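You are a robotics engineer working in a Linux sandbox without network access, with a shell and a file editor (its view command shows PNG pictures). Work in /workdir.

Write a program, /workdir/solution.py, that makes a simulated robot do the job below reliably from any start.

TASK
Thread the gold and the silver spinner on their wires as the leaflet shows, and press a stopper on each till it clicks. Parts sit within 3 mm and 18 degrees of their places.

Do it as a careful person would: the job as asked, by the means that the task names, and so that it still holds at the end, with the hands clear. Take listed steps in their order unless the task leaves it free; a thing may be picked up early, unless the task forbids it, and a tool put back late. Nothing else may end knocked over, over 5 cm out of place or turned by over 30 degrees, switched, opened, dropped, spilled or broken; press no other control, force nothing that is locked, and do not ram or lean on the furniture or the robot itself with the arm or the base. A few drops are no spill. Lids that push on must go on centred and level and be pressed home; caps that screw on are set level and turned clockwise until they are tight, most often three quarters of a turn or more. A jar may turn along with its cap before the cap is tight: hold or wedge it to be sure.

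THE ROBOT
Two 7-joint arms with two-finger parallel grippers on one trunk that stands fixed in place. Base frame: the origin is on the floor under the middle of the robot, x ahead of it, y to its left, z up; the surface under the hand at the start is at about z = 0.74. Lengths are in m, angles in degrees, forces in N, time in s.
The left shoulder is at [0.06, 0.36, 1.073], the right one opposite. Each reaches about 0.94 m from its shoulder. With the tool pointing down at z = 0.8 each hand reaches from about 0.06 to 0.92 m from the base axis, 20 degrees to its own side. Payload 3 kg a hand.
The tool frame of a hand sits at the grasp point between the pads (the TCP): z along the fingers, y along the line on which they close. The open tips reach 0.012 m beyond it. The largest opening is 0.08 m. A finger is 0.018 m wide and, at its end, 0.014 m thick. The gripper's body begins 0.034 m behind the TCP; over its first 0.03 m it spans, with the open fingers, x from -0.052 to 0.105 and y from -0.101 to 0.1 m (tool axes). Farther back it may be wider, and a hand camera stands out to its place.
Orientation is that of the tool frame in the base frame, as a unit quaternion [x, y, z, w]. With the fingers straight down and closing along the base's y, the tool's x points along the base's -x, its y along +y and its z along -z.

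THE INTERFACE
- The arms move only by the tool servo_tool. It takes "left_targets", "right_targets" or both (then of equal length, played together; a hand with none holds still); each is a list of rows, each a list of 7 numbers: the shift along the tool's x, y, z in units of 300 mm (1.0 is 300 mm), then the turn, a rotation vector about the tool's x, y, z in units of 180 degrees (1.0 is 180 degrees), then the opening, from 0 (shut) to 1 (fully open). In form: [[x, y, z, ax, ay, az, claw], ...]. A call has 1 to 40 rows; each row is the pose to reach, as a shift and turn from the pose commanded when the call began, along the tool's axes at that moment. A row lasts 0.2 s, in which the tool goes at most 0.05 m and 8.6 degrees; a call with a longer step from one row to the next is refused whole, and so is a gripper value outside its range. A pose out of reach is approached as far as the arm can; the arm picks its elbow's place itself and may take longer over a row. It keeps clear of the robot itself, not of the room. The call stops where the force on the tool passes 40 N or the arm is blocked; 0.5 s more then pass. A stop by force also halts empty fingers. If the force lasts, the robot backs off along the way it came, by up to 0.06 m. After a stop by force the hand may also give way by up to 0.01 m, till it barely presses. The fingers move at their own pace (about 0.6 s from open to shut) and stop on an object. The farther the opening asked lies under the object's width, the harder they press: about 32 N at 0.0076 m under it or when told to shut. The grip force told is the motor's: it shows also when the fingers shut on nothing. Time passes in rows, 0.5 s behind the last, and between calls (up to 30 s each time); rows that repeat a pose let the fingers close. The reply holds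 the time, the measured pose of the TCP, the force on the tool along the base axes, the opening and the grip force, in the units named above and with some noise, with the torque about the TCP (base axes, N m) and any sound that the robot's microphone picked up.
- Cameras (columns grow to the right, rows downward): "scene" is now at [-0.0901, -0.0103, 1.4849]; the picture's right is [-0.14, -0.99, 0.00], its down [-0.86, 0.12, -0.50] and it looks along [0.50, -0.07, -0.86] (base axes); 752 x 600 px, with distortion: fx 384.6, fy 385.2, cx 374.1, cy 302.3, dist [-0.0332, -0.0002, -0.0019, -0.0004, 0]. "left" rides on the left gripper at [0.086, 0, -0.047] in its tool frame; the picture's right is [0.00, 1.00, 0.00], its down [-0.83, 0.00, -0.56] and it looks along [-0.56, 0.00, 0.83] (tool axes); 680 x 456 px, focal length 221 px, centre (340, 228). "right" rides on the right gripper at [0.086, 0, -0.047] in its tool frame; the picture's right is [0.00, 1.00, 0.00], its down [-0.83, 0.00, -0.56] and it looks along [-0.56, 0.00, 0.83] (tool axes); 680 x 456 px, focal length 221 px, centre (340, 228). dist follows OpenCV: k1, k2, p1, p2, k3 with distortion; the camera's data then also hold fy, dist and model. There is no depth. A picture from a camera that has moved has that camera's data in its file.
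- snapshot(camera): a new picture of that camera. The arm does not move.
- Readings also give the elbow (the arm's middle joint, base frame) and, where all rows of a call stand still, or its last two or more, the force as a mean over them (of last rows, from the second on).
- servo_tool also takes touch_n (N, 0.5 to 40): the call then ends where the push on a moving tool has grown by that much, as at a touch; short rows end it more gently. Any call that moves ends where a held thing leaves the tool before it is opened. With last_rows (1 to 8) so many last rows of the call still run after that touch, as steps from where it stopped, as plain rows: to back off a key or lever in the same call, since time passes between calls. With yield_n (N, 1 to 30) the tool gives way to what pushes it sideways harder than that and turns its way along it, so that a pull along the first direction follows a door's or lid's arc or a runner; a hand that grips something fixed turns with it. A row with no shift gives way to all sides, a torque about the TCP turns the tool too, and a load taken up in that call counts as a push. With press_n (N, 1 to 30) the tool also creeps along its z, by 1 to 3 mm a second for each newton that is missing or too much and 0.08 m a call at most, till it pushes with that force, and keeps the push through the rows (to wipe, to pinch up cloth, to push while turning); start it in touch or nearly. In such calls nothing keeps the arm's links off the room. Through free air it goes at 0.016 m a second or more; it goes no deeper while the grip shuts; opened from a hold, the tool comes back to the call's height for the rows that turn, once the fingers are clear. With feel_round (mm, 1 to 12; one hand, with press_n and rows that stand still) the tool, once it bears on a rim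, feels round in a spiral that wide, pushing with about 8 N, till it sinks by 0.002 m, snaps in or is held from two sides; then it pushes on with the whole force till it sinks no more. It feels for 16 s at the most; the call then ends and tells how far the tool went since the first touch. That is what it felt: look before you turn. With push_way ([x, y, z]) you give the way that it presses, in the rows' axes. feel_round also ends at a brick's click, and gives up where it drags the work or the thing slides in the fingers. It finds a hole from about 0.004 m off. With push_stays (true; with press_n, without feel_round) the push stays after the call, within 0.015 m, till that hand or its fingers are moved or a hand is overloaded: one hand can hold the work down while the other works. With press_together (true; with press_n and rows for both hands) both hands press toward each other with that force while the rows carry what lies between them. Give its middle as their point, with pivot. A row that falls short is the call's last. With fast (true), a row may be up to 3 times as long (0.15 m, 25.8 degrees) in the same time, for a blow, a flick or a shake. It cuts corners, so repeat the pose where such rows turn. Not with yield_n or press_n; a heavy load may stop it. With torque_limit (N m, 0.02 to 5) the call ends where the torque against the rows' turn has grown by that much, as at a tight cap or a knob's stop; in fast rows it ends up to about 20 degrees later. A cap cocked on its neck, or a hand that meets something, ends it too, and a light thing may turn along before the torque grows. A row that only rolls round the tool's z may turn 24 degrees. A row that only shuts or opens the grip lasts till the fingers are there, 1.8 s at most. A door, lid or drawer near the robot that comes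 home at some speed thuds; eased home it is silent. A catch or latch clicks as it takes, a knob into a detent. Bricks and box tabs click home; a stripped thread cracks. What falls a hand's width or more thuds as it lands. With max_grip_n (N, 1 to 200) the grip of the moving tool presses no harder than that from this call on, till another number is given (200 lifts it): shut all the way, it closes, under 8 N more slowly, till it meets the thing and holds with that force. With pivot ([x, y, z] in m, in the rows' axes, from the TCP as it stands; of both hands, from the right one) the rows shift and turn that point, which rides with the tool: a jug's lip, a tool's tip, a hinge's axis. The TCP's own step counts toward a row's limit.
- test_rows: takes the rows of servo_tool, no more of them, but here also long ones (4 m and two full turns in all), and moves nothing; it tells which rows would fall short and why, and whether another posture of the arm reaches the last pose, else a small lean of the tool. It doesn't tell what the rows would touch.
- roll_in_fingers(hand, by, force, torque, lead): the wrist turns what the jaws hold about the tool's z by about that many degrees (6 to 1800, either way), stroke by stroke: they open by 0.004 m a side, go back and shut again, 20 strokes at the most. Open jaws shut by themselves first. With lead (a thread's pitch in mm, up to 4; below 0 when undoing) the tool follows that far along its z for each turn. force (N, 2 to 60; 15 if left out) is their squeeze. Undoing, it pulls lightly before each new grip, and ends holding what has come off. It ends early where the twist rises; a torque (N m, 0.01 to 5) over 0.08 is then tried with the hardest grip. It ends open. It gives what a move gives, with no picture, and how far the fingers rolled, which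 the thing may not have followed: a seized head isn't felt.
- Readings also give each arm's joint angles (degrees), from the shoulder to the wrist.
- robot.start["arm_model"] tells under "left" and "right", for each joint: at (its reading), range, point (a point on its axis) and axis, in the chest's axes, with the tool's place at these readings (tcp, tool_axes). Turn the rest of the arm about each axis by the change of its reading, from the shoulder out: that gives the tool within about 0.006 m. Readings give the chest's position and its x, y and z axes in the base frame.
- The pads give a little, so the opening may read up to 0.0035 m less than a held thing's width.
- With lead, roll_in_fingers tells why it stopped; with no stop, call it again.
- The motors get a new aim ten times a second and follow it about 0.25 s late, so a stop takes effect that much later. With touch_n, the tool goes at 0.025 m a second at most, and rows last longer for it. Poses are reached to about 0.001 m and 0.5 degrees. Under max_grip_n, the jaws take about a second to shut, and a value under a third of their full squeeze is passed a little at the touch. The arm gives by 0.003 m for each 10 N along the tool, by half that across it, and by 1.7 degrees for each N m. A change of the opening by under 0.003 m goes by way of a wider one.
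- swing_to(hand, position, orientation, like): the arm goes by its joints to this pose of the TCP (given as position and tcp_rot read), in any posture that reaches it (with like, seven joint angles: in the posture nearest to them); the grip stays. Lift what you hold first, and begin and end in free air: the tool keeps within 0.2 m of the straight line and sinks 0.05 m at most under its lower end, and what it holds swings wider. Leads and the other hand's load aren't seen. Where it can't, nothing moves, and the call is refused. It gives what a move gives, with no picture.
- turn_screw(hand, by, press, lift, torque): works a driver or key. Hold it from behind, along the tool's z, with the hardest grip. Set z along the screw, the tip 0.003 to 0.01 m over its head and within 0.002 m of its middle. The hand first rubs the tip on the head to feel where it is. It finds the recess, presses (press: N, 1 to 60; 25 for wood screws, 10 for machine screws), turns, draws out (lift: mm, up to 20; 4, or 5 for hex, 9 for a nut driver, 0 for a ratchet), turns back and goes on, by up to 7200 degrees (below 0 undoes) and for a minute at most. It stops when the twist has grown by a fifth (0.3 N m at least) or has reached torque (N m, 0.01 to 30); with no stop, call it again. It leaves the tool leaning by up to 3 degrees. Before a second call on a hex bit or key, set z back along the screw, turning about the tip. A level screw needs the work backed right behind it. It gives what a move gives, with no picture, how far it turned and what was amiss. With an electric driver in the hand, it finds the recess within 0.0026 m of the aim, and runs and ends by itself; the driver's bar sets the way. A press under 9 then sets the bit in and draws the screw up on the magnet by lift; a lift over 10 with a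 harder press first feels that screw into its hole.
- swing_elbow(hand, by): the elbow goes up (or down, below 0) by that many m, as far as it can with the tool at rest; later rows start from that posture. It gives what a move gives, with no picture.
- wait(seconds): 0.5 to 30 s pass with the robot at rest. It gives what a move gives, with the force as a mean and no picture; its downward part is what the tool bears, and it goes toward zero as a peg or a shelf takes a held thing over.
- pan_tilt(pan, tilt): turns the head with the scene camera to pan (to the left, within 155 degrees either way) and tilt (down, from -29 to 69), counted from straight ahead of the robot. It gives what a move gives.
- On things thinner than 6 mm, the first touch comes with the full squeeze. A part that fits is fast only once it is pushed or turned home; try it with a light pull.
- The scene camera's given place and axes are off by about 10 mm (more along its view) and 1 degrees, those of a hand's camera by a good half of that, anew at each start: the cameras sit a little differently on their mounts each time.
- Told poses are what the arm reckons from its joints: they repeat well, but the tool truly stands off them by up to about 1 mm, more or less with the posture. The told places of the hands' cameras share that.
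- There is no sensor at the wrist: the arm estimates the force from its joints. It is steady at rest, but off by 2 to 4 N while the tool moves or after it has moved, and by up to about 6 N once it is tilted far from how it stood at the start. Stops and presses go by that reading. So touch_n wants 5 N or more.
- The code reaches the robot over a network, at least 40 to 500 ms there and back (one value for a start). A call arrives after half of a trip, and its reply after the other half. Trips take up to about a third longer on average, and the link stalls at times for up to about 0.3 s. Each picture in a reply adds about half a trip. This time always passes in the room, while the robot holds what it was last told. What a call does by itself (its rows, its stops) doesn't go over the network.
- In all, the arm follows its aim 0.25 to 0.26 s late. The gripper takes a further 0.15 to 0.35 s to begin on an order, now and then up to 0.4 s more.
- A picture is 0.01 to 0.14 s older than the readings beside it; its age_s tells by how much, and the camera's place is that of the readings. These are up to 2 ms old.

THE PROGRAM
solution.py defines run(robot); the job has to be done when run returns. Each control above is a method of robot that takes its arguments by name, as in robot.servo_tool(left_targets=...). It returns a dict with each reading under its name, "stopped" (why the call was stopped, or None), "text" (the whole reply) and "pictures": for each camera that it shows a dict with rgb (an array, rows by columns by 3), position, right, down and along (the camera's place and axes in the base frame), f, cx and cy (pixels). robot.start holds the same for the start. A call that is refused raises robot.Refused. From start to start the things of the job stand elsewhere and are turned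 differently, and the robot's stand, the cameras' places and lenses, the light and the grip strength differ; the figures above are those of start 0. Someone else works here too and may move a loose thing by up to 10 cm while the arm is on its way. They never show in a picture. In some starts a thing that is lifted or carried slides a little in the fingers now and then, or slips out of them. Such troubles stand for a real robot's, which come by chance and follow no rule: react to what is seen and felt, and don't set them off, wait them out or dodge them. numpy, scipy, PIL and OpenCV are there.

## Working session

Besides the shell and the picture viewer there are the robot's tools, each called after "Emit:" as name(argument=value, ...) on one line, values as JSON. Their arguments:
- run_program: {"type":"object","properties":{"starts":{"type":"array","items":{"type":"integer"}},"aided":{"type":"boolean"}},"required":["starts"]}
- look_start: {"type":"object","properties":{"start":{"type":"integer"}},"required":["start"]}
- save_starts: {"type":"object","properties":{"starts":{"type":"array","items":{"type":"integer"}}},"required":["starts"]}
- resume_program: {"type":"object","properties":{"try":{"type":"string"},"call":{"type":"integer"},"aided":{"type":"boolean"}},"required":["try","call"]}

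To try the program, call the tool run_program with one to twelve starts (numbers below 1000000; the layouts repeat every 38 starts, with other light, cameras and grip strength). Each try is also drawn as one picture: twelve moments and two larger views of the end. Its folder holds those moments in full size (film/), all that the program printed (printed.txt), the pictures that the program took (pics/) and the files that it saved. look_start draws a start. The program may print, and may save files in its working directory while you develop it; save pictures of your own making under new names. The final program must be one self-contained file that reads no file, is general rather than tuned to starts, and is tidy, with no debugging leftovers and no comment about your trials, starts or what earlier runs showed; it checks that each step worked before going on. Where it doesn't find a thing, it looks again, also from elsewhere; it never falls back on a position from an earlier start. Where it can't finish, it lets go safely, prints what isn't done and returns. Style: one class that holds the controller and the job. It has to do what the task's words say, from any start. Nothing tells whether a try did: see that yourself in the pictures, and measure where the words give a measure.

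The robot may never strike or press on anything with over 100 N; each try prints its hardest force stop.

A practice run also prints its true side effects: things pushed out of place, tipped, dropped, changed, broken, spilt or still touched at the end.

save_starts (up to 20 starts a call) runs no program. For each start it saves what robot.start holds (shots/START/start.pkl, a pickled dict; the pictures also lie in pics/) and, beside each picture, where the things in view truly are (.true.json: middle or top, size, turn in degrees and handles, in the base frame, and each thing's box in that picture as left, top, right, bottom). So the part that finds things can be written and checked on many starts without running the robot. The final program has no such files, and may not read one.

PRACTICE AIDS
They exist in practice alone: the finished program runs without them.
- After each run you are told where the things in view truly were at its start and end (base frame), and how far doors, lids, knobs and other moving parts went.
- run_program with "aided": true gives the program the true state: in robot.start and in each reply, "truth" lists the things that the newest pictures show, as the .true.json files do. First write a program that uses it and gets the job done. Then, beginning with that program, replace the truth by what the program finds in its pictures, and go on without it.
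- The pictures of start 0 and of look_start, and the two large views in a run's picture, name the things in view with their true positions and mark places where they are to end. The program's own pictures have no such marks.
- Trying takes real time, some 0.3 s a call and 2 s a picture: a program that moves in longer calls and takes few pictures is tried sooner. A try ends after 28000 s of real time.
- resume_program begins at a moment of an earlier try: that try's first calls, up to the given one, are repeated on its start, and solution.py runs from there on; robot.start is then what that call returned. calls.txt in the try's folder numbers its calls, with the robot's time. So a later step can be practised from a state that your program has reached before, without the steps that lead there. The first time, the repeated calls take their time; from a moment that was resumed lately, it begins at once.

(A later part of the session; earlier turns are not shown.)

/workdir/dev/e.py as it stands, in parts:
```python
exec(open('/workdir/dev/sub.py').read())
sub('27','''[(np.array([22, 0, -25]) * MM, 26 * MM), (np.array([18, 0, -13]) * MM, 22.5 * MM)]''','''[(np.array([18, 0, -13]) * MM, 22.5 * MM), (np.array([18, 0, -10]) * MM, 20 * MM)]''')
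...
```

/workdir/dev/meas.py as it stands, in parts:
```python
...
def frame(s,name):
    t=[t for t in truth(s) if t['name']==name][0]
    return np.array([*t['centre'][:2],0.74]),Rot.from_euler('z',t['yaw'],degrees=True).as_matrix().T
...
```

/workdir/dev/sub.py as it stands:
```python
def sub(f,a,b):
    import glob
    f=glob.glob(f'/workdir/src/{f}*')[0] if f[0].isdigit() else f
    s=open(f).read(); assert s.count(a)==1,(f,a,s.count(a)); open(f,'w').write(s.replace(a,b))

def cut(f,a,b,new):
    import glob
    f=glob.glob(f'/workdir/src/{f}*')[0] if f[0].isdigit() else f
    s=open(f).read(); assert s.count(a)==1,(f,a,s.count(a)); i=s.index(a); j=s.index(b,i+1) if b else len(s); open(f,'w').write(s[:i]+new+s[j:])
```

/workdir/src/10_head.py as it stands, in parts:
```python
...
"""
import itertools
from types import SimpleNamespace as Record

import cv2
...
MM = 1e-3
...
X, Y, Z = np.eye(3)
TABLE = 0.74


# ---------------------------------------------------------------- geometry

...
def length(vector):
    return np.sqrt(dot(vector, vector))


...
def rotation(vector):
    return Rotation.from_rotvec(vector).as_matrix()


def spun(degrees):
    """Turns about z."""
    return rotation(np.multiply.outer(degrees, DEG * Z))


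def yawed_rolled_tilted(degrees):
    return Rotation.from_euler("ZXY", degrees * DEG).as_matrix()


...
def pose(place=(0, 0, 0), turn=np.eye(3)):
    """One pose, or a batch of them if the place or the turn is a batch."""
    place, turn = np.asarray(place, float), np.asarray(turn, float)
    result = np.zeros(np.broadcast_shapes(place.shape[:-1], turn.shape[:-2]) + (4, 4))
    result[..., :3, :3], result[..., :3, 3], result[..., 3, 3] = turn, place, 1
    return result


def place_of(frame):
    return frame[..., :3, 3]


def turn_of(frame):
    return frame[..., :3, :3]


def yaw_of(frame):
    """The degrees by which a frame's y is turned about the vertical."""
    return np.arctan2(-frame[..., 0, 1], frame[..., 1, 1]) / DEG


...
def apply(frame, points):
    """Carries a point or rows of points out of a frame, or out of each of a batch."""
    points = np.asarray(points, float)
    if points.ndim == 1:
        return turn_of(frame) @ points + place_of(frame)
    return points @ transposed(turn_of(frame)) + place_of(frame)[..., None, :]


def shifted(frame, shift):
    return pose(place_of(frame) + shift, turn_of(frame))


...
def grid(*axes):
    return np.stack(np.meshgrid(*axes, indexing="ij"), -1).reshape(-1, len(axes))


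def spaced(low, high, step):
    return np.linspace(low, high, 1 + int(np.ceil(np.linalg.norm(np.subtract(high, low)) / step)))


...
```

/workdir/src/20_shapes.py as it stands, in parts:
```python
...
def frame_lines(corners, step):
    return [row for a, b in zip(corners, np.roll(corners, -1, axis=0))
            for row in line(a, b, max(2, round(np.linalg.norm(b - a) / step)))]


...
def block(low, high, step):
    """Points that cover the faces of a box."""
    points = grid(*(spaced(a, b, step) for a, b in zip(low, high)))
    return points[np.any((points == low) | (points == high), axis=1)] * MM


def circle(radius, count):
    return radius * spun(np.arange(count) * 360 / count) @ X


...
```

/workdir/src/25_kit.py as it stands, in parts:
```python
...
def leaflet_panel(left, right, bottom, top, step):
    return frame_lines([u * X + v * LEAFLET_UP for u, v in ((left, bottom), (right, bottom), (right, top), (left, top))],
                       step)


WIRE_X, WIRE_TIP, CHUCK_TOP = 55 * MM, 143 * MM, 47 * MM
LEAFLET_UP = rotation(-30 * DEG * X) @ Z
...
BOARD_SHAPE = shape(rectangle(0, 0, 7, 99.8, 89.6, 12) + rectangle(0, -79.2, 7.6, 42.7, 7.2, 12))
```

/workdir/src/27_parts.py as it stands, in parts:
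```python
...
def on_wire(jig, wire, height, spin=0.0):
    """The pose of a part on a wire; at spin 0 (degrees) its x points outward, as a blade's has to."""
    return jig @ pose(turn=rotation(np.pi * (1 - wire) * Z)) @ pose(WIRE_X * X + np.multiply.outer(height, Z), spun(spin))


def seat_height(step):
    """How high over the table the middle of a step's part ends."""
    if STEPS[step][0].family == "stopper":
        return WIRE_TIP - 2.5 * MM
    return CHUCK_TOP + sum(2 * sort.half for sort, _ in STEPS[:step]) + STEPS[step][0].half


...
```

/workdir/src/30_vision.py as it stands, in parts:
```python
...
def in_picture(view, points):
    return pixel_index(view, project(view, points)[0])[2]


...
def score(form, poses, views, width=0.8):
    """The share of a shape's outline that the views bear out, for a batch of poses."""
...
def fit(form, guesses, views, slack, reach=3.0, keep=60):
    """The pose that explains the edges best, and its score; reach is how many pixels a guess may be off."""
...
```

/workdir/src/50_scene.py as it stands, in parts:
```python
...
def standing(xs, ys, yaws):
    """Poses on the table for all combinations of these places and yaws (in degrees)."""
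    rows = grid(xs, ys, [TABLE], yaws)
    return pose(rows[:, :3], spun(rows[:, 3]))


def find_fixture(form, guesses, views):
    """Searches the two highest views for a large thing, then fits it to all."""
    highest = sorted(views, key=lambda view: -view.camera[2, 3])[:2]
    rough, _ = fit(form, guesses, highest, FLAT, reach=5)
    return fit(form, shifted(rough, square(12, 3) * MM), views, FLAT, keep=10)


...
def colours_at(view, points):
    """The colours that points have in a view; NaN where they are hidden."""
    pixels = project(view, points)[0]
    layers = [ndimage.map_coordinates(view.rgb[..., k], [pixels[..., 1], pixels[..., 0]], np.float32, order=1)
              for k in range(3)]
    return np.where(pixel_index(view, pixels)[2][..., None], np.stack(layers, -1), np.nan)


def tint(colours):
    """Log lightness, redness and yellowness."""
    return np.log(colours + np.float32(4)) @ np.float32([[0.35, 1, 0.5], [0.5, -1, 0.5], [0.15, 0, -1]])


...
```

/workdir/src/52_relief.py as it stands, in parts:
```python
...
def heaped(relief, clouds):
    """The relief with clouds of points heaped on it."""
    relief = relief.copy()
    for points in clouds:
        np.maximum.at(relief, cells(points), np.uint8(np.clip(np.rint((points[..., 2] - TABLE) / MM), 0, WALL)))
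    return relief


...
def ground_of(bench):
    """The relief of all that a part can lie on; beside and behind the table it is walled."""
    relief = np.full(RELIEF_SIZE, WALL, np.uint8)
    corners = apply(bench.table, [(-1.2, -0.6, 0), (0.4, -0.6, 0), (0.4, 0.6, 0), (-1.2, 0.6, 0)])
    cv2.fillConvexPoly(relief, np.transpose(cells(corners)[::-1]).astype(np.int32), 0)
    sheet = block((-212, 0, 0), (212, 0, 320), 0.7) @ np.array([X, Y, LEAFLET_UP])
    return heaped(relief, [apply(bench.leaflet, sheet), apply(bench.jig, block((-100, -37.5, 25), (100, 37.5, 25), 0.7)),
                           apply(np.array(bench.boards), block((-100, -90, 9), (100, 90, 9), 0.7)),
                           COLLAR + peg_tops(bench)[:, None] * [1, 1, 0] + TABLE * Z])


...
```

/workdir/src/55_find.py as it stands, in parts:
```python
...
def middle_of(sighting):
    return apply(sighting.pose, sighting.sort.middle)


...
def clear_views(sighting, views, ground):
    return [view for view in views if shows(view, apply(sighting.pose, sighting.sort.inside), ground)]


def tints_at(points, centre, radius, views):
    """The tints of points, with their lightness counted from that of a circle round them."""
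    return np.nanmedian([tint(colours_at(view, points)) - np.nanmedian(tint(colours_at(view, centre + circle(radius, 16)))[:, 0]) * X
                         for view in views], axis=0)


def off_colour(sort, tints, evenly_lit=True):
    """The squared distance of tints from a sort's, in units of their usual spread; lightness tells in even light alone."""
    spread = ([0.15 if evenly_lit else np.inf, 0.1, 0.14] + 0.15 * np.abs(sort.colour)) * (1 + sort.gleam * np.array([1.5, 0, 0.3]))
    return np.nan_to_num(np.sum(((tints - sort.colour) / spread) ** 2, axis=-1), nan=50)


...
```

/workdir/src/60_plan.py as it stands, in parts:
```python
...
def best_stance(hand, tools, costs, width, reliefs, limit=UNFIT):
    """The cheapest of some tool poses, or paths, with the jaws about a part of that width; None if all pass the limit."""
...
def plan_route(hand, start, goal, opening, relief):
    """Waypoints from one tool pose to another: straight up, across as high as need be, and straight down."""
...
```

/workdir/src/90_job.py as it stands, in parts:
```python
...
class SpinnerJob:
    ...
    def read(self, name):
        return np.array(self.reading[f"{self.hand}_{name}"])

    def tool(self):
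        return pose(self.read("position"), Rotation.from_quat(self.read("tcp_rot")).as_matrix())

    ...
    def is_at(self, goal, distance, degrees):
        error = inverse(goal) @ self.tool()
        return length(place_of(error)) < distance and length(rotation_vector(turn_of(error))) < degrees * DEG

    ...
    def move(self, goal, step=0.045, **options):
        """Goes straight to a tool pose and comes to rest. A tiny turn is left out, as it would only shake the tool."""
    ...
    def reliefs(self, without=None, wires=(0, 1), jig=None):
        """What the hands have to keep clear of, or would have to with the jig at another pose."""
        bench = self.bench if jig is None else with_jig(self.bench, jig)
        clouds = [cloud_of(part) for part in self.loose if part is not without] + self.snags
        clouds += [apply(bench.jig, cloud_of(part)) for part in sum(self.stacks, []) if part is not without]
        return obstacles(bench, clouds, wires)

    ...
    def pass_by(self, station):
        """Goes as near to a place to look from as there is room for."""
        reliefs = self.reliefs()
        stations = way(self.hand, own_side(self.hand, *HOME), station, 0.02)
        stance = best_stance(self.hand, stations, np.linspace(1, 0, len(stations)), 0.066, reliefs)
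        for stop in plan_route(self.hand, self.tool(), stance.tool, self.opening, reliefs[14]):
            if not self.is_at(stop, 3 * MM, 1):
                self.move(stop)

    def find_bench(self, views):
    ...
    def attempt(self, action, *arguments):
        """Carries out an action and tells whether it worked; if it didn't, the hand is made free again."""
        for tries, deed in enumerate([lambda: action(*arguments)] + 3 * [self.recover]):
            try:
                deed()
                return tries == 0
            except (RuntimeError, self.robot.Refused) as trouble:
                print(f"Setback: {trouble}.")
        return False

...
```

```bash
cd /workdir; cat src/35_camera.py src/40_arm.py src/50_scene.py
```

```text
# ---------------------------------------------------------------- the hand cameras

def told_camera(picture):
    axes = np.transpose([picture[name] for name in ("right", "down", "along")])
    return pose(picture["position"], rotation(rotation_vector(axes)))


def make_view(picture, tool, mount, opening):
    """A view from a hand camera's picture; mount is the camera's pose in the tool frame."""
    view = Record(rgb=picture["rgb"], camera=tool @ mount, tool=tool, f=picture["f"], marks={},
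                  centre=np.array([picture["cx"], picture["cy"]]) - 0.5,
                  hidden=np.pad(np.zeros(np.subtract(picture["rgb"].shape[:2], 6), bool), 3, constant_values=True))
    for side in (-1, 1):
        pad, finger = grid([-9.5, 9.5], [-0.8, 14], [-7, 9.3]), grid([-11.5, 11.5], [12, 30], [-39])
        for corners in (pad, np.vstack([grid([-9.5, 9.5], [8, 15], [9.3]), finger])):
            view.hidden |= covered(view, apply(tool, (corners * MM + Y * opening / 2) * [1, side, 1]))
    view.hidden |= covered(view, apply(tool, grid([-22, 22], [-100, 100], [-36, -51]) * MM))
    return view


def covered(view, corners):
    """The mask of the pixels that a convex solid covers."""
    ends = np.array(list(itertools.combinations(corners, 2)))
    points = np.linspace(ends[:, 0], ends[:, 1], 12).reshape(-1, 3)
    pixels, depth = project(view, points)
    mask = np.zeros(view.hidden.shape, np.uint8)
    if np.any(depth > 0.01):
        cv2.fillConvexPoly(mask, cv2.convexHull(np.rint(pixels[depth > 0.01]).astype(np.int32)), 1)
    return mask > 0


def window(view, centre, radius):
    """The part of a view that shows a ball of that radius, or None if it is out of the picture."""
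    pixel, depth = project(view, centre)
    if not np.all((pixel > 0) & (pixel < view.hidden.shape[::-1])):
        return None
    half = radius * np.hypot(view.f, pixel - view.centre) / depth + 8
    (left, top), (right, bottom) = np.maximum(pixel - half, 0).astype(int), (pixel + half).astype(int)
    hidden = np.pad(view.hidden[top:bottom, left:right][2:-2, 2:-2], 2, constant_values=True)
    return altered(view, rgb=view.rgb[top:bottom, left:right].copy(), hidden=hidden, centre=view.centre - [left, top],
                   marks={})


def windows(views, centre, radius):
    return [part for view in views if (part := window(view, centre, radius))]


def seen_tcp(views, opening):
    """Where the TCP is in the camera's axes, from the pads, which stay sharp in the mean of the views."""
    mean = altered(views[0], rgb=np.mean([view.rgb for view in views], axis=0), hidden=np.zeros_like(views[0].hidden),
                   marks={})
    guesses = shifted(mean.tool, grid(*[spaced(-24, 24, 2)] * 3) * MM)
    pads, _ = fit(pads_shape(opening), guesses, [mean], [5 * MM] * 3 + [DEG] * 3, reach=4, keep=200)
    return apply(inverse(mean.camera), place_of(pads))


def matching_spots(views):
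    """Pairs of views that show the same spot, and the two rays to it in the cameras' axes."""
    sift = cv2.SIFT_create(contrastThreshold=0.02, enable_precise_upscale=True)
    spots = []
    for view in views:
        grey = (255 * (cv2.cvtColor(view.rgb, cv2.COLOR_RGB2GRAY) / 255) ** 0.6).astype(np.uint8)
        spots.append(sift.detectAndCompute(grey, cv2.erode(np.uint8(~view.hidden), np.ones((15, 15)))))
    matches = np.array([
        (i, j, *spots[i][0][best.queryIdx].pt, *spots[j][0][best.trainIdx].pt)
        for i, j in itertools.combinations(range(len(views)), 2) if min(len(spots[i][0]), len(spots[j][0])) > 2
        for best, second in cv2.BFMatcher().knnMatch(spots[i][1], spots[j][1], k=2)
        if best.distance < 0.75 * second.distance and spots[i][0][best.queryIdx].size < 8]).reshape(-1, 3, 2)
    matches = matches[np.abs(matches[:, 1] - matches[:, 2]).max(1) > 3]
    return matches[:, 0].astype(int), np.insert((matches[:, 1:] - views[0].centre) / views[0].f, 2, 1, axis=2)


def true_mount(views, opening):
    """The camera's pose in the tool frame that puts the pads where they show and makes rays to one spot meet."""
    pairs, rays = matching_spots(views)
    tools, tcp = np.array([view.tool for view in views]), seen_tcp(views, opening)
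    told = turn_of(inverse(views[0].tool) @ views[0].camera)

    def mount(twist):
        return pose(turn=told @ rotation(twist * DEG)) @ pose(-tcp)

    def misses(twist):
        cameras = (tools @ mount(twist))[pairs]
        sights = np.einsum("npij,npj->npi", turn_of(cameras), rays)
        planes = np.cross(np.diff(place_of(cameras), axis=1), sights[:, ::-1])
        slopes = np.einsum("npji,npj->npi", turn_of(cameras), planes)[..., :2]
        return np.append(views[0].f * (sights * planes)[:, 0].sum(1) / np.linalg.norm(slopes, axis=(1, 2)), twist / 4)

    twist = np.zeros(3)
    for scale in (2, 0.8, 0.4):
        twist = least_squares(misses, twist, loss="cauchy", f_scale=scale).x
    return mount(twist)


# ---------------------------------------------------------------- the arms

SIDE = {"left": 1, "right": -1}
FINGERS_DOWN = np.diag([-1.0, 1.0, -1.0])
WIDE = 0.05  # an opening at which the fingers are out of the camera's way
EASY_POSTURE = [0, -20, 0, 130, 0, 70, 0]  # joint angles in degrees, with the elbow over the shoulder
# Tool poses of the left hand: x, y, z, yaw, pitch.
PARK, HOME = (0.36, 0.36, 1.17, 0, 0), (0.5, 0.2, 1.1, 0, 10)
SURVEY = [HOME, (0.5, 0.32, 0.96, 0, 0), (0.68, 0.33, 0.93, -80, 25), (0.7, 0.3, 0.93, -10, 10),
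          (0.68, 0.15, 0.94, -60, -10), (0.7, 0.08, 0.93, 0, 15), (0.55, 0.12, 0.94, 50, 0), (0.5, 0.12, 0.96, 0, 10)]


def attitude(yaw, pitch=0.0):
    """A tool turn, from degrees. At yaw 0 the camera is on the robot's side; pitch turns its gaze downward."""
    return rotation(np.multiply.outer(yaw, Z * DEG)) @ FINGERS_DOWN @ rotation(np.multiply.outer(pitch, Y * DEG))


def own_side(hand, x, y, z, yaw, pitch):
    """A tool pose given for the left hand, mirrored for the right one."""
    return pose([x, SIDE[hand] * y, z], attitude(SIDE[hand] * yaw, pitch))


def shoulder(hand):
    return np.array([0.06, 0.36 * SIDE[hand], 1.073])


def lean_and_yaw(hand, tool):
    """The tool's lean from straight down (a rotation vector), and its yaw within the wrist's range."""
    along = tool[:3, 2]
    lean = unit(np.cross(-Z, along)) * angle_between(-Z, along)
    across = rotation(-lean) @ tool[:3, 1]
    out = place_of(tool) - shoulder(hand)
    middle = np.arctan2(out[1], out[0]) - SIDE[hand] * 45 * DEG
    return lean, middle + (np.arctan2(-across[0], across[1]) - middle + np.pi) % (2 * np.pi) - np.pi


def way(hand, start, goal, step=0.045):
    """Evenly spaced tool poses after start up to goal, turning the way that the wrist can go."""
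    (lean0, yaw0), (lean1, yaw1) = lean_and_yaw(hand, start), lean_and_yaw(hand, goal)
    count = max(1, np.linalg.norm(place_of(goal) - place_of(start)) / step,
                (np.linalg.norm(lean1 - lean0) + abs(yaw1 - yaw0)) / (8.3 * DEG))
    share = np.linspace(0, 1, 1 + int(np.ceil(count)))[1:, None]
    return pose(place_of(start) + share * (place_of(goal) - place_of(start)),
                rotation(lean0 + share * (lean1 - lean0)) @ rotation((yaw0 + share * (yaw1 - yaw0)) * Z) @ FINGERS_DOWN)


def rows_for(start, poses, opening):
    """The rows that lead through poses; their turns keep growing past half a turn."""
    steps = inverse(start) @ poses
    turns = rotation_vector(turn_of(steps))
    for earlier, turn in itertools.pairwise(turns):
        if length(turn - earlier) > np.pi:
            turn -= 2 * np.pi * unit(turn)
    return np.column_stack([place_of(steps) / 0.3, turns / np.pi, np.full(len(steps), opening / 0.08)]).tolist()


# ---------------------------------------------------------------- finding the fixtures

FLAT = [10 * MM, 10 * MM, 0, 0, 0, 3 * DEG]


def standing(xs, ys, yaws):
    """Poses on the table for all combinations of these places and yaws (in degrees)."""
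    rows = grid(xs, ys, [TABLE], yaws)
    return pose(rows[:, :3], spun(rows[:, 3]))


def find_fixture(form, guesses, views):
    """Searches the two highest views for a large thing, then fits it to all."""
    highest = sorted(views, key=lambda view: -view.camera[2, 3])[:2]
    rough, _ = fit(form, guesses, highest, FLAT, reach=5)
    return fit(form, shifted(rough, square(12, 3) * MM), views, FLAT, keep=10)


def find_fixtures(views):
    """The table, the leaflet, the left and the right board and the jig, or None if one of them doesn't show."""
    jigs = [jig for view in views for jig, quality in [find_jig(view, jig_shape())] if quality > 0.3]
    if not jigs:
        return None
    found = [find_fixture(TABLE_SHAPE, standing(spaced(0.45, 1.0, 0.01), spaced(-0.3, 0.3, 0.01), [-3, 0, 3]), views)]
    x, y, _ = place_of(found[0][0])
    found.append(find_fixture(LEAFLET_SHAPE, standing(x + spaced(0.05, 0.3, 0.012), y + spaced(-0.2, 0.2, 0.012),
                                                      spaced(-108, -72, 3)), views))
    for side in (1, -1):
        found.append(find_fixture(BOARD_SHAPE, standing(x + spaced(-0.18, 0.15, 0.012), y + side * spaced(0.1, 0.42, 0.012),
                                                        spaced(-120, -60, 6)), views))
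    (table, leaflet, *boards, jig), scores = zip(*found, fit(jig_shape(), jigs, views, FLAT))
    return Record(table=table, leaflet=leaflet, boards=boards, jig=jig) if min(scores) > 0.3 else None


def moved_board(board, views):
    """Where a board is if close views plainly show it elsewhere than it was, else None."""
    def in_sight(frame):
        rim = apply(frame, BOARD_SHAPE.creases[:, :3])
        return np.any([in_picture(view, rim) & (length(rim - place_of(view.camera)) < 0.33) for view in views], 0).mean() > 0.5

    if in_sight(board) and (former := score(BOARD_SHAPE, board[None], views, 1.5)[0]) < 0.35:
        guesses = board @ pose(square(0.1, 0.008)[:, None], spun(spaced(-12, 12, 4)))
        found, quality = fit(BOARD_SHAPE, guesses, views, FLAT, reach=5)
        if in_sight(found) and quality > max(former + 0.15, 0.4) and length(place_of(found - board)) > 4.5 * MM:
            return found
    return None


def table_white(views):
    """The gains that make the table grey in these views."""
    points = grid(spaced(0.4, 0.8, 0.02), spaced(-0.52, 0.44, 0.02), [TABLE])
    colours = np.vstack([colours_at(view, points) for view in views]) + 1
    return np.nanmedian(colours.mean(1, keepdims=True) / colours, axis=0)


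def colours_at(view, points):
    """The colours that points have in a view; NaN where they are hidden."""
    pixels = project(view, points)[0]
    layers = [ndimage.map_coordinates(view.rgb[..., k], [pixels[..., 1], pixels[..., 0]], np.float32, order=1)
              for k in range(3)]
    return np.where(pixel_index(view, pixels)[2][..., None], np.stack(layers, -1), np.nan)


def tint(colours):
    """Log lightness, redness and yellowness."""
    return np.log(colours + np.float32(4)) @ np.float32([[0.35, 1, 0.5], [0.5, -1, 0.5], [0.15, 0, -1]])


def label_guesses(view):
    """Poses of the jig that would put its gold label on a yellow patch of the view."""
    _, red, yellow = np.moveaxis(tint(cv2.blur(view.rgb, (3, 3))), -1, 0)
    mask = cv2.morphologyEx(np.uint8((yellow > 0.7) & (red < 0.5) & ~view.hidden), cv2.MORPH_CLOSE, np.ones((5, 5)))
    _, _, stats, centres = cv2.connectedComponentsWithStats(mask)
    rays = np.insert((centres[1:] - view.centre) / view.f, 2, 1, axis=1) @ turn_of(view.camera).T
    depths = (TABLE + 25 * MM - view.camera[2, 3]) / rays[:, 2]
    areas = stats[1:, cv2.CC_STAT_AREA] * (depths / view.f / MM) ** 2
    labels = (place_of(view.camera) + depths[:, None] * rays)[(depths > 0) & (areas > 200) & (areas < 3000)]
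    turns = spun(np.arange(0, 360, 4))
    offsets = pose(grid(spaced(43, 67, 4), [25.4], [-25]) * MM)
    return (pose(labels[:, None, None], turns[:, None]) @ offsets).reshape(-1, 4, 4)


def find_jig(view, form, former=None):
    """The jig's pose and score from one view; it is sought only as far from a former pose as a hand might push it."""
    guesses = label_guesses(view)
    if former is not None:
        near = (length(place_of(guesses - former)) < 0.13) & (guesses[:, :3, 0] @ former[:3, 0] > 0.5)
        guesses = np.vstack([guesses[near], former @ pose(np.outer(spaced(-48, 48, 3), MM * X))])
    return fit(form, guesses, [view], FLAT, reach=4) if len(guesses) else (None, 0.0)
```

```bash
cd /workdir; cat src/55_find.py; awk 'length>120 {c[FILENAME]++} END {for (f in c) print f, c[f]}' src/*.py
```

```text
# ---------------------------------------------------------------- finding the parts
# A sighting holds a part's sort and pose, and a rating of how well the views bear it out.

def cloud_of(sighting):
    return apply(sighting.pose, np.vstack([sighting.sort.core, sighting.sort.leaf]))


def middle_of(sighting):
    return apply(sighting.pose, sighting.sort.middle)


def over_ground(bench, points):
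    """The places, straight over or under some points, at which a resting part's middle would be."""
    return points * [1, 1, 0] + np.multiply.outer(TABLE + (bench.ground[cells(points)] + 7.0) * MM, Z)


def find_spots(views, bench):
    """Places where most views agree that something small lies, the most striking first.

    Last come the boards' white labels, on which a pale part doesn't stand out.
    """
    xs, ys = spaced(-0.39, 0.39, 2 * MM), spaced(-0.59, 0.59, 2 * MM)
    points = over_ground(bench, apply(bench.table, grid(xs, ys, [0]))).reshape(len(xs), len(ys), 3)
    layers = []
    for view in views:
        colours = colours_at(view, points)
        colours[np.linalg.norm(points - place_of(view.camera), axis=-1) > 0.55] = np.nan
        nearest = ndimage.distance_transform_edt(np.isnan(colours[..., 0]), return_distances=False, return_indices=True)
        usual = cv2.medianBlur(np.uint8(np.nan_to_num(colours[tuple(nearest)])), 25)
        layers.append(np.linalg.norm(tint(colours) - tint(usual), axis=-1))
    count = np.isfinite(layers).sum(0)
    agreed = np.take_along_axis(np.sort(layers, axis=0), count[None] * 2 // 5, axis=0)[0]
    contrast = cv2.GaussianBlur(np.nan_to_num(agreed) * (count > 1), (0, 0), 1.7)
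    strokes = [cv2.line(np.zeros((33, 33), np.uint8), 16 - end, 16 + end, 1)
               for end in np.rint(16 * spun(np.arange(0, 180, 7.5))[:, :2, 0]).astype(int)]
    contrast -= np.max([cv2.morphologyEx(contrast, cv2.MORPH_OPEN, stroke) for stroke in strokes], axis=0)
    along, behind, _ = np.moveaxis(apply(inverse(bench.leaflet), points), -1, 0)
    in_reach = np.min([length(points - shoulder(hand)) for hand in SIDE], axis=0) < 1.0
    possible = in_reach & ((behind < -4 * MM) | (np.abs(along) > 216 * MM))
    peaks = (contrast == cv2.dilate(contrast, np.ones((7, 7)))) & (contrast > 0.05) & possible
    labels = np.vstack(apply(np.array(bench.boards), grid(spaced(-36, 36, 12), [-79], [0]) * MM))
    return np.vstack([points[peaks][np.argsort(-contrast[peaks])[:60]], over_ground(bench, labels)])


def shows(view, points, ground):
    """Whether most of some points are in a view's picture, with no ground in the way."""
    points = np.atleast_2d(points)
    rays = np.linspace(points + 2 * MM * Z, place_of(view.camera), 100, axis=1)
    return np.mean(in_picture(view, points) & (headroom(ground, rays) > 0)) > 0.6


def nearest_windows(views, centre, radius, count, ground):
    """Windows on a place from the closest views that show it."""
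    showing = [view for view in views if shows(view, centre, ground)]
    showing.sort(key=lambda view: length(place_of(view.camera) - centre))
    return windows(showing[:count], centre, radius)


def clear_views(sighting, views, ground):
    return [view for view in views if shows(view, apply(sighting.pose, sighting.sort.inside), ground)]


def tints_at(points, centre, radius, views):
    """The tints of points, with their lightness counted from that of a circle round them."""
    return np.nanmedian([tint(colours_at(view, points)) - np.nanmedian(tint(colours_at(view, centre + circle(radius, 16)))[:, 0]) * X
                         for view in views], axis=0)


def off_colour(sort, tints, evenly_lit=True):
    """The squared distance of tints from a sort's, in units of their usual spread; lightness tells in even light alone."""
    spread = ([0.15 if evenly_lit else np.inf, 0.1, 0.14] + 0.15 * np.abs(sort.colour)) * (1 + sort.gleam * np.array([1.5, 0, 0.3]))
    return np.nan_to_num(np.sum(((tints - sort.colour) / spread) ** 2, axis=-1), nan=50)


def bore_evidence(sort, frames, views):
    """How dark the bore shows where a batch of poses puts it; below zero if it ought to show and doesn't."""
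    total = np.zeros(len(frames))
    for view, end in itertools.product(views, sort.mouths):
        hole, lip = (tint(colours_at(view, apply(frames, circle(radius * MM, 8) + end * (sort.half - depth * MM) * Z)))[..., 0]
                     for radius, depth in ((0.8, 0.7), (3.3, 0.2)))
        facing = end * np.sum(frames[:, :3, 2] * unit(place_of(view.camera) - place_of(frames)), axis=1)
        total += np.clip(2.5 * facing - 0.6, 0, 1) * np.nan_to_num(np.tanh(np.percentile(lip, 35, axis=1) - hole.mean(1)) - 0.15)
    return total


def bore_turned(sort, frame, views, within=90):
    """A bead's pose, leant by up to so many degrees to where its bore shows best, and the evidence for that."""
    leans = square(within, within / 15)
    frames = frame @ pose(turn=rotation(leans[length(leans) <= within] * DEG))
    evidence = bore_evidence(sort, frames, views)
    return frames[evidence.argmax()], evidence.max()


def rest_poses(sort, places, angles, ground):
    """Poses in which a part lies with its middle over these places, turned by rows of yaw, roll and tilt (in degrees)."""
    frames = (pose(places, yawed_rolled_tilted(angles)) @ pose(-sort.middle)).reshape(-1, 4, 4)
    on_core = np.hypot(*sort.outside[:, :2].T) < sort.radius + MM
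    lifts = TABLE + ground[cells(place_of(frames))] * MM - apply(frames, sort.outside[on_core])[..., 2].min(1)
    leaf = clearances(ground, apply(frames, sort.outside[~on_core]))
    return shifted(frames, np.outer(np.clip(-leaf.min(1, initial=1), lifts, lifts + 10 * MM), Z))


def on_peg(frame, bench):
    return length((peg_tops(bench) - place_of(frame))[:, :2]).min() < 5 * MM


def rated(sort, frame, views, evenly_lit=True):
    colour = np.nanmedian(tints_at(apply(frame, sort.inside), apply(frame, sort.middle), sort.extent + 8 * MM, views), axis=0)
    rating = score(sort.shape, frame[None], views)[0] - 0.02 * off_colour(sort, colour, evenly_lit)
    return Record(sort=sort, pose=frame, rating=rating)


def hovering(sort, frame, ground):
    """How far a pose has a part over the ground; below zero, how far it has it sunk."""
    outside = apply(frame, sort.outside)
    sunk = TABLE + ground[cells(outside)].min() * MM - outside[:, 2].min()
    return -sunk if sunk > 0 else max(headroom(ground, outside) - MM, 0)


def nearest_rest(sort, frame):
    """The number of the rest that a pose is most like, and the angle between them."""
    angles = angle_between(yawed_rolled_tilted(sort.rests)[:, 2], frame[2, :3])
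    return angles.argmin(), angles.min()


def unrest(sort, frame, ground):
    """How much it counts against a pose that the part couldn't stay in it."""
    height = frame[2, 3] - TABLE - ground[cells(apply(frame, sort.outside))].max() * MM
    aloft = max(abs(hovering(sort, frame, ground)) - 2 * MM, height - 14 * MM, 0)
    return 0.02 * aloft / MM + max(nearest_rest(sort, frame)[1] - 19 * DEG, 0) / 2


def fit_at_rest(sort, rest, spot, views, ground, spread):
    """The pose and score of a part that lies at one of its rests within spread of a spot.

    A blade may also lean on something, and is sought a second time closely round the first find.
    """
    closest = min(views, key=lambda view: project(view, spot)[1])
    pixel, ray = project(closest, spot)[1] / closest.f, spot - place_of(closest.camera)
    step, is_blade = sort.extent / 6 + MM, sort.family == "blade"
    slack = np.array([4 * MM, 4 * MM, *((3 * MM, 0.3, 0.3) if is_blade else (0.6 * MM, 0, 0)), 0.2])
    leans = rest + BLADE_LEANS[:None if is_blade and not rest[1] else 1, None]
    angles = np.vstack(leans + np.outer(np.arange(0, 360, 15 if rest[2] % 180 else 360), X))
    guesses = rest_poses(sort, spot + square(spread, step)[:, None], angles, ground)
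    frame, quality = fit(sort.shape, guesses, views, slack, reach=max(0.6 * step / pixel, 1.5), keep=40)
    if is_blade:
        angles = np.vstack(leans + np.outer(yaw_of(turn_of(frame) @ yawed_rolled_tilted(rest).T) + spaced(-16, 16, 4), X))
        guesses = rest_poses(sort, apply(frame, sort.middle) + square(3 * MM, 1.5 * MM)[:, None], angles, ground)
        frame, quality = fit(sort.shape, [frame, *guesses], views, slack, reach=max(MM / pixel, 1.5), keep=20)
    grounded = frame, quality
    for _ in range(2 * is_blade):
        if abs(lift := hovering(sort, grounded[0], ground)) > 0.5 * MM:
            grounded = fit(sort.shape, shifted(grounded[0], -lift * ray / ray[2]), views, slack * [1, 1, 0, 1, 1, 1], reach=2)
    return grounded if grounded[1] > quality - 0.05 else (frame, quality)


def sight(sort, spot, views, bench, spread):
    """The best sighting of a resting part within spread of a spot."""
    options = []
    for number, rest in enumerate(sort.rests):
        if rest[1] and max(option[0] for option in options) > 0.38:
            break
        frame, quality = fit_at_rest(sort, rest, spot, views, bench.ground, spread)
        doubt = unrest(sort, frame, bench.ground) + 0.05 * bool(rest[1])
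        bore = bore_evidence(sort, frame[None], views)[0] / len(views) * (sort.family != "blade")
        weakest = min(score(sort.shape, frame[None], [view])[0] for view in views)
        options.append(((quality + weakest + bore) / 2 - doubt + 0.04 * (number == 0), frame, doubt))
    _, frame, doubt = max(options, key=lambda option: option[0])
    if sort.family == "bead" and not on_peg(frame, bench):
        rolled, evidence = bore_turned(sort, frame, views)
        doubt -= 0.15 * max(evidence / len(views) - 0.3, 0)
        frame = rolled if angle_between(rolled[:3, 2], Z) > 18 * DEG else frame
    sighting = rated(sort, frame, views)
    return altered(sighting, rating=sighting.rating - doubt)


def in_doubt(sighting, views, bench):
    """Whether it takes a look from another side to tell how a resting part lies."""
    sort, tilted = sighting.sort, sighting.pose[2, 2] < 0.95
    bore_tells = (sort.family == "bead" and not on_peg(sighting.pose, bench)) or (sort.family == "stopper" and tilted)
    return (len(clear_views(sighting, views, bench.ground)) < 2 or (tilted and len(views) < 4)
            or (bore_tells and bore_evidence(sort, sighting.pose[None], views)[0] < 0.35))


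def sight_on_wire(step, wire, jig, views):
    """The best sighting of a step's part on its wire, from a little under its seat to well over it."""
    sort = STEPS[step][wire]
    heights, spins = grid(seat_height(step) + spaced(-3, 15, 1.5) * MM, np.arange(0, 360, 5 if len(sort.leaf) else 360)).T
    near = windows(views, place_of(on_wire(jig, wire, heights.mean())), 2 * sort.extent + 20 * MM)
    slack = [0.3 * MM, 0.3 * MM, 2 * MM, 0.02, 0.02, 0.1]
    droop = pose(turn=rotation(DROOP * (step == BLADE_STEP) * Y))
    frame, _ = fit(sort.shape, on_wire(jig, wire, heights, spins) @ droop, near, slack, reach=2)
    return rated(sort, frame, near, evenly_lit=False)


def sight_in_hand(held, view, slide, pitch):
    """Fits a sighting in the tool frame to a view, given how far it may have slid and turned (in degrees)."""
    sort, ray = held.sort, unit((place_of(held.pose) - place_of(inverse(view.tool) @ view.camera)) * [1, 0, 1])
    axes = pose(place_of(held.pose), np.column_stack([ray, Y, np.cross(ray, Y)]))
    own = inverse(axes) @ held.pose
    near = windows([altered(view, camera=inverse(view.tool @ axes) @ view.camera)], apply(own, sort.middle),
                   sort.extent + 15 * MM)
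    spin = pitch * (sort.family == "blade")
    slides, pitches, spins = grid(spaced(-slide, slide, MM), spaced(-pitch, pitch, 10), spaced(-spin, spin, 2.5)).T
    guesses = pose(np.outer(slides, Z), rotation(np.outer(pitches, Y) * DEG)) @ own @ pose(turn=spun(spins))
    frame, rating = fit(sort.detail, guesses, near, [0, 0.3 * MM, 0.2 * MM, 0.01, 0.004 * pitch, 0.01], reach=1.5)
    frame = axes @ frame
    return altered(held, pose=shifted(frame, -frame[1, 3] * Y), rating=rating)


def overlap(one, other):
    """Whether two sightings claim the same room."""
    first, second = (apply(sighting.pose, sighting.sort.inside) for sighting in (one, other))
    return np.linalg.norm(first[:, None, :2] - second[:, :2], axis=-1).min() < 2 * MM or (
        np.linalg.norm((place_of(one.pose) - place_of(other.pose))[:2]) < 7 * MM)


def times_refuted(sighting, refuted):
    return sum(old.sort is sighting.sort and overlap(old, sighting) for old in refuted)


def sightings_at(spot, sorts, views, bench):
    """What may lie at a spot: sightings of the sorts whose colour is there, if in plain view and off the wires."""
    near = nearest_windows(views, spot, 45 * MM, 4, bench.ground)
    wires = apply(bench.jig, [-WIRE_X * X, WIRE_X * X])
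    if len(near) > 1:
        tints = tints_at(spot + grid(*[spaced(-6, 6, 3)] * 2, [0, 6]) * MM, spot, 25 * MM, near)
        for sort in sorts:
            if off_colour(sort, tints).min() < 6:
                seen = sight(sort, spot, near, bench, 4 * MM + 0.65 * sort.extent)
                if clear_views(seen, near, bench.ground)[1:] and length((wires - middle_of(seen))[:, :2]).min() > 11 * MM:
                    yield seen


def find_parts(sorts, views, bench, refuted, known=(), place=None):
    """The known sightings and more, for as many of the sorts as show anywhere or, plainly, round a place.

    Refuted sightings count against their like.
    """
    def merit(sighting):
        return sighting.rating - 0.07 * times_refuted(sighting, refuted)

    def choose(least):
        wanted, found = list(sorts), list(known)
        for sighting in sorted(candidates, key=lambda sighting: -merit(sighting) - 8 * sighting.sort.extent):
            places = [k for k, sort in enumerate(wanted) if sort is sighting.sort]
            if places and merit(sighting) > least and not any(overlap(sighting, other) for other in found):
                del wanted[places[0]]
                found.append(sighting)
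        return found, {sort.name: sort for sort in wanted}.values()

    sheet = apply(bench.leaflet, grid([-212, 212], [0], [30, 322]) @ np.array([X, Y, LEAFLET_UP]) * MM)
    views = [altered(view, hidden=view.hidden | covered(view, sheet)) for view in views]
    candidates, spots = [], find_spots(views, bench)
    if place is not None:
        spots = [over_ground(bench, place), *spots[length((spots - place)[:, :2]) < 0.2]]
    for spot in spots:
        sure, open_sorts = choose(0.5)
        if open_sorts and all(length((cloud_of(sighting) - spot)[:, :2]).min() > 3 * MM for sighting in sure):
            candidates += sightings_at(spot, open_sorts, views, bench)
    return choose(0.22 if place is None else 0.27)[0]


src/52_relief.py 1
src/50_scene.py 2
src/25_kit.py 1
src/65_push.py 7
src/90_job.py 4
src/60_plan.py 7
src/55_find.py 11
src/27_parts.py 1
```

```bash
cd /workdir; cat > dev/e1.py <<'EOF'
exec(open('dev/sub.py').read())
sub('10','import itertools\n','import itertools\nimport warnings\n')
sub('10','TABLE = 0.74\n','''TABLE = 0.74

warnings.filterwarnings("ignore", "All-NaN slice|Mean of empty slice")  # what is hidden has NaN for its colour
''')
sub('25','''    return frame_lines([u * X + v * LEAFLET_UP for u, v in ((left, bottom), (right, bottom), (right, top), (left, top))],
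                       step)
''','''    corners = (left, bottom), (right, bottom), (right, top), (left, top)
    return frame_lines([u * X + v * LEAFLET_UP for u, v in corners], step)
''')
sub('27','''    return jig @ pose(turn=rotation(np.pi * (1 - wire) * Z)) @ pose(WIRE_X * X + np.multiply.outer(height, Z), spun(spin))
''','''    return jig @ pose(turn=spun(180 * (1 - wire))) @ pose(WIRE_X * X + np.multiply.outer(height, Z), spun(spin))
''')
sub('50','''        found.append(find_fixture(BOARD_SHAPE, standing(x + spaced(-0.18, 0.15, 0.012), y + side * spaced(0.1, 0.42, 0.012),
                                                        spaced(-120, -60, 6)), views))
''','''        guesses = standing(x + spaced(-0.18, 0.15, 0.012), y + side * spaced(0.1, 0.42, 0.012), spaced(-120, -60, 6))
        found.append(find_fixture(BOARD_SHAPE, guesses, views))
''')
sub('50','''        return np.any([in_picture(view, rim) & (length(rim - place_of(view.camera)) < 0.33) for view in views], 0).mean() > 0.5
''','''        shown = [in_picture(view, rim) & (length(rim - place_of(view.camera)) < 0.33) for view in views]
        return np.any(shown, 0).mean() > 0.5
''')
sub('52','''    return heaped(relief, [apply(bench.leaflet, sheet), apply(bench.jig, block((-100, -37.5, 25), (100, 37.5, 25), 0.7)),
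''','''    return heaped(relief, [apply(bench.leaflet, sheet),
                           apply(bench.jig, block((-100, -37.5, 25), (100, 37.5, 25), 0.7)),
''')
sub('55','''    return np.nanmedian([tint(colours_at(view, points)) - np.nanmedian(tint(colours_at(view, centre + circle(radius, 16)))[:, 0]) * X
                         for view in views], axis=0)
''','''    lights = [np.nanmedian(tint(colours_at(view, centre + circle(radius, 16)))[:, 0]) for view in views]
    return np.nanmedian([tint(colours_at(view, points)) - light * X for view, light in zip(views, lights)], axis=0)
''')
sub('55','''    """The squared distance of tints from a sort's, in units of their usual spread; lightness tells in even light alone."""
    spread = ([0.15 if evenly_lit else np.inf, 0.1, 0.14] + 0.15 * np.abs(sort.colour)) * (1 + sort.gleam * np.array([1.5, 0, 0.3]))
''','''    """The squared distance of tints from a sort's, in units of their spread; lightness tells in even light alone."""
    spread = [0.15 if evenly_lit else np.inf, 0.1, 0.14] + 0.15 * np.abs(sort.colour)
    spread *= [2.5, 1, 1.3] if sort.gleam else 1
''')
sub('55','''        hole, lip = (tint(colours_at(view, apply(frames, circle(radius * MM, 8) + end * (sort.half - depth * MM) * Z)))[..., 0]
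                     for radius, depth in ((0.8, 0.7), (3.3, 0.2)))
''','''        circles = [circle(radius * MM, 8) + end * (sort.half - depth * MM) * Z
                   for radius, depth in ((0.8, 0.7), (3.3, 0.2))]
        hole, lip = (tint(colours_at(view, apply(frames, points)))[..., 0] for points in circles)
''')
sub('55','''        total += np.clip(2.5 * facing - 0.6, 0, 1) * np.nan_to_num(np.tanh(np.percentile(lip, 35, axis=1) - hole.mean(1)) - 0.15)
''','''        darkness = np.tanh(np.percentile(lip, 35, axis=1) - hole.mean(1))
        total += np.clip(2.5 * facing - 0.6, 0, 1) * np.nan_to_num(darkness - 0.15)
''')
sub('55','''    """Poses in which a part lies with its middle over these places, turned by rows of yaw, roll and tilt (in degrees)."""''','''    """Poses in which a part lies with its middle over these places, turned by rows of yaw, roll and tilt (degrees)."""''')
sub('55','''    colour = np.nanmedian(tints_at(apply(frame, sort.inside), apply(frame, sort.middle), sort.extent + 8 * MM, views), axis=0)
    rating = score(sort.shape, frame[None], views)[0] - 0.02 * off_colour(sort, colour, evenly_lit)
''','''    tints = tints_at(apply(frame, sort.inside), apply(frame, sort.middle), sort.extent + 8 * MM, views)
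    rating = score(sort.shape, frame[None], views)[0] - 0.02 * off_colour(sort, np.nanmedian(tints, axis=0), evenly_lit)
''')
sub('55','''        angles = np.vstack(leans + np.outer(yaw_of(turn_of(frame) @ yawed_rolled_tilted(rest).T) + spaced(-16, 16, 4), X))
''','''        yaws = yaw_of(turn_of(frame) @ yawed_rolled_tilted(rest).T) + spaced(-16, 16, 4)
        angles = np.vstack(leans + np.outer(yaws, X))
''')
sub('55','''            grounded = fit(sort.shape, shifted(grounded[0], -lift * ray / ray[2]), views, slack * [1, 1, 0, 1, 1, 1], reach=2)
''','''            guess = shifted(grounded[0], -lift * ray / ray[2])
            grounded = fit(sort.shape, guess, views, slack * [1, 1, 0, 1, 1, 1], reach=2)
''')
sub('55','''    heights, spins = grid(seat_height(step) + spaced(-3, 15, 1.5) * MM, np.arange(0, 360, 5 if len(sort.leaf) else 360)).T
''','''    heights, spins = grid(seat_height(step) + spaced(-3, 15, 1.5) * MM, range(0, 360, 5 if len(sort.leaf) else 360)).T
''')
sub('55','''                if clear_views(seen, near, bench.ground)[1:] and length((wires - middle_of(seen))[:, :2]).min() > 11 * MM:
''','''                off_wires = length((wires - middle_of(seen))[:, :2]).min() > 11 * MM
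                if off_wires and len(clear_views(seen, near, bench.ground)) > 1:
''')
sub('90','''        stance = best_stance(self.hand, stations, np.linspace(1, 0, len(stations)), 0.066, reliefs)
        for stop in plan_route(self.hand, self.tool(), stance.tool, self.opening, reliefs[14]):
            if not self.is_at(stop, 3 * MM, 1):
                self.move(stop)
''','''        if stance := best_stance(self.hand, stations, np.linspace(1, 0, len(stations)), 0.066, reliefs):
            for stop in plan_route(self.hand, self.tool(), stance.tool, self.opening, reliefs[14]):
                if not self.is_at(stop, 3 * MM, 1):
                    self.move(stop)
''')
sub('90','except (RuntimeError, self.robot.Refused)','except (RuntimeError, ValueError, self.robot.Refused)')
EOF
python dev/e1.py; awk 'length>120 {print FILENAME": "FNR": "$0}' src/*.py
```

```text
src/60_plan.py: 67:     """For which tool poses the hand or the forearm is so deep in something that a shift by a few millimetres won't help."""
src/60_plan.py: 78:     """The cheapest of some tool poses, or paths, with the jaws about a part of that width; None if all pass the limit."""
src/60_plan.py: 96:     """The best plan to take the fingertips of either hand along one of some paths, with the tool at any lean; or None."""
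src/60_plan.py: 103:     return best and Record(hand=best.hand, path=best.tool, pick=altered(best, tool=best.tool[0]), place=Record(tool=best.tool[-1]))
src/60_plan.py: 116:     for detour, level in itertools.product(([], [own_side(hand, *HOME)]), spaced(min(start[2, 3], goal[2, 3]), 1.1, 0.025)):
src/60_plan.py: 157:         return [hold(rolled, 2 * sort.radius + 2 * MM, both_ways(40, 10), leaf=apply(inverse(rolled) @ frame, sort.leaf))
src/60_plan.py: 236:     """A plan to swing a blade that is so many degrees from its pose at a hub back toward it, as far as one sweep can."""
src/65_push.py: 31:         least = np.minimum(least, np.min(postures[likely] + crowding(hand, tools[likely], jaws, reliefs, 300), 1, initial=1e6))
src/65_push.py: 57:     """The strokes that rows of figures describe, and which of them begin clear of the part and low enough to meet it."""
src/65_push.py: 68:     clear = headroom(heaped(relief, [cloud + circle(4 * MM, 12)[:, None] + 4 * MM * Z]), apply(paths[:, 0], jaws[:300])) > 0
src/65_push.py: 103:         return np.vstack([figures, np.clip(lots.normal(np.tile(figures, (count, 1)), spread * (high - low)), low, high)])
src/65_push.py: 106:     drawn = np.vstack([*(near(figures, 0.01, 15) for figures in favourites[-3:]), lots.uniform(low, high, (15000, len(low)))])
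src/65_push.py: 149:                 plans.append(altered(plan, jig=after, place=Record(tool=shifted(plan.pick.tool, distance * touch[:3, 0]))))
src/65_push.py: 173:         while len(strokes) < 4 and (stroke := plan_nudge(altered(bench, jig=jig), targets[best], reliefs_for(jig=jig), aversion)):
src/90_job.py: 146:         """A view of a place with the tool that high over it: from within some degrees of a side, but unlike the earlier ones."""
src/90_job.py: 263:         """A sighting of a loose part of that sort. One that isn't known is sought where it was lost, then everywhere."""
src/90_job.py: 344:             if seen.rating > (0.25 if sort.family == "blade" else 0.2) and score(sort.shape, seen.pose[None], newest) > 0.14:
src/90_job.py: 537:                     self.stacks[wire][seen_step:seen_step + 1] = [altered(part, pose=inverse(self.bench.jig) @ part.pose)]
```

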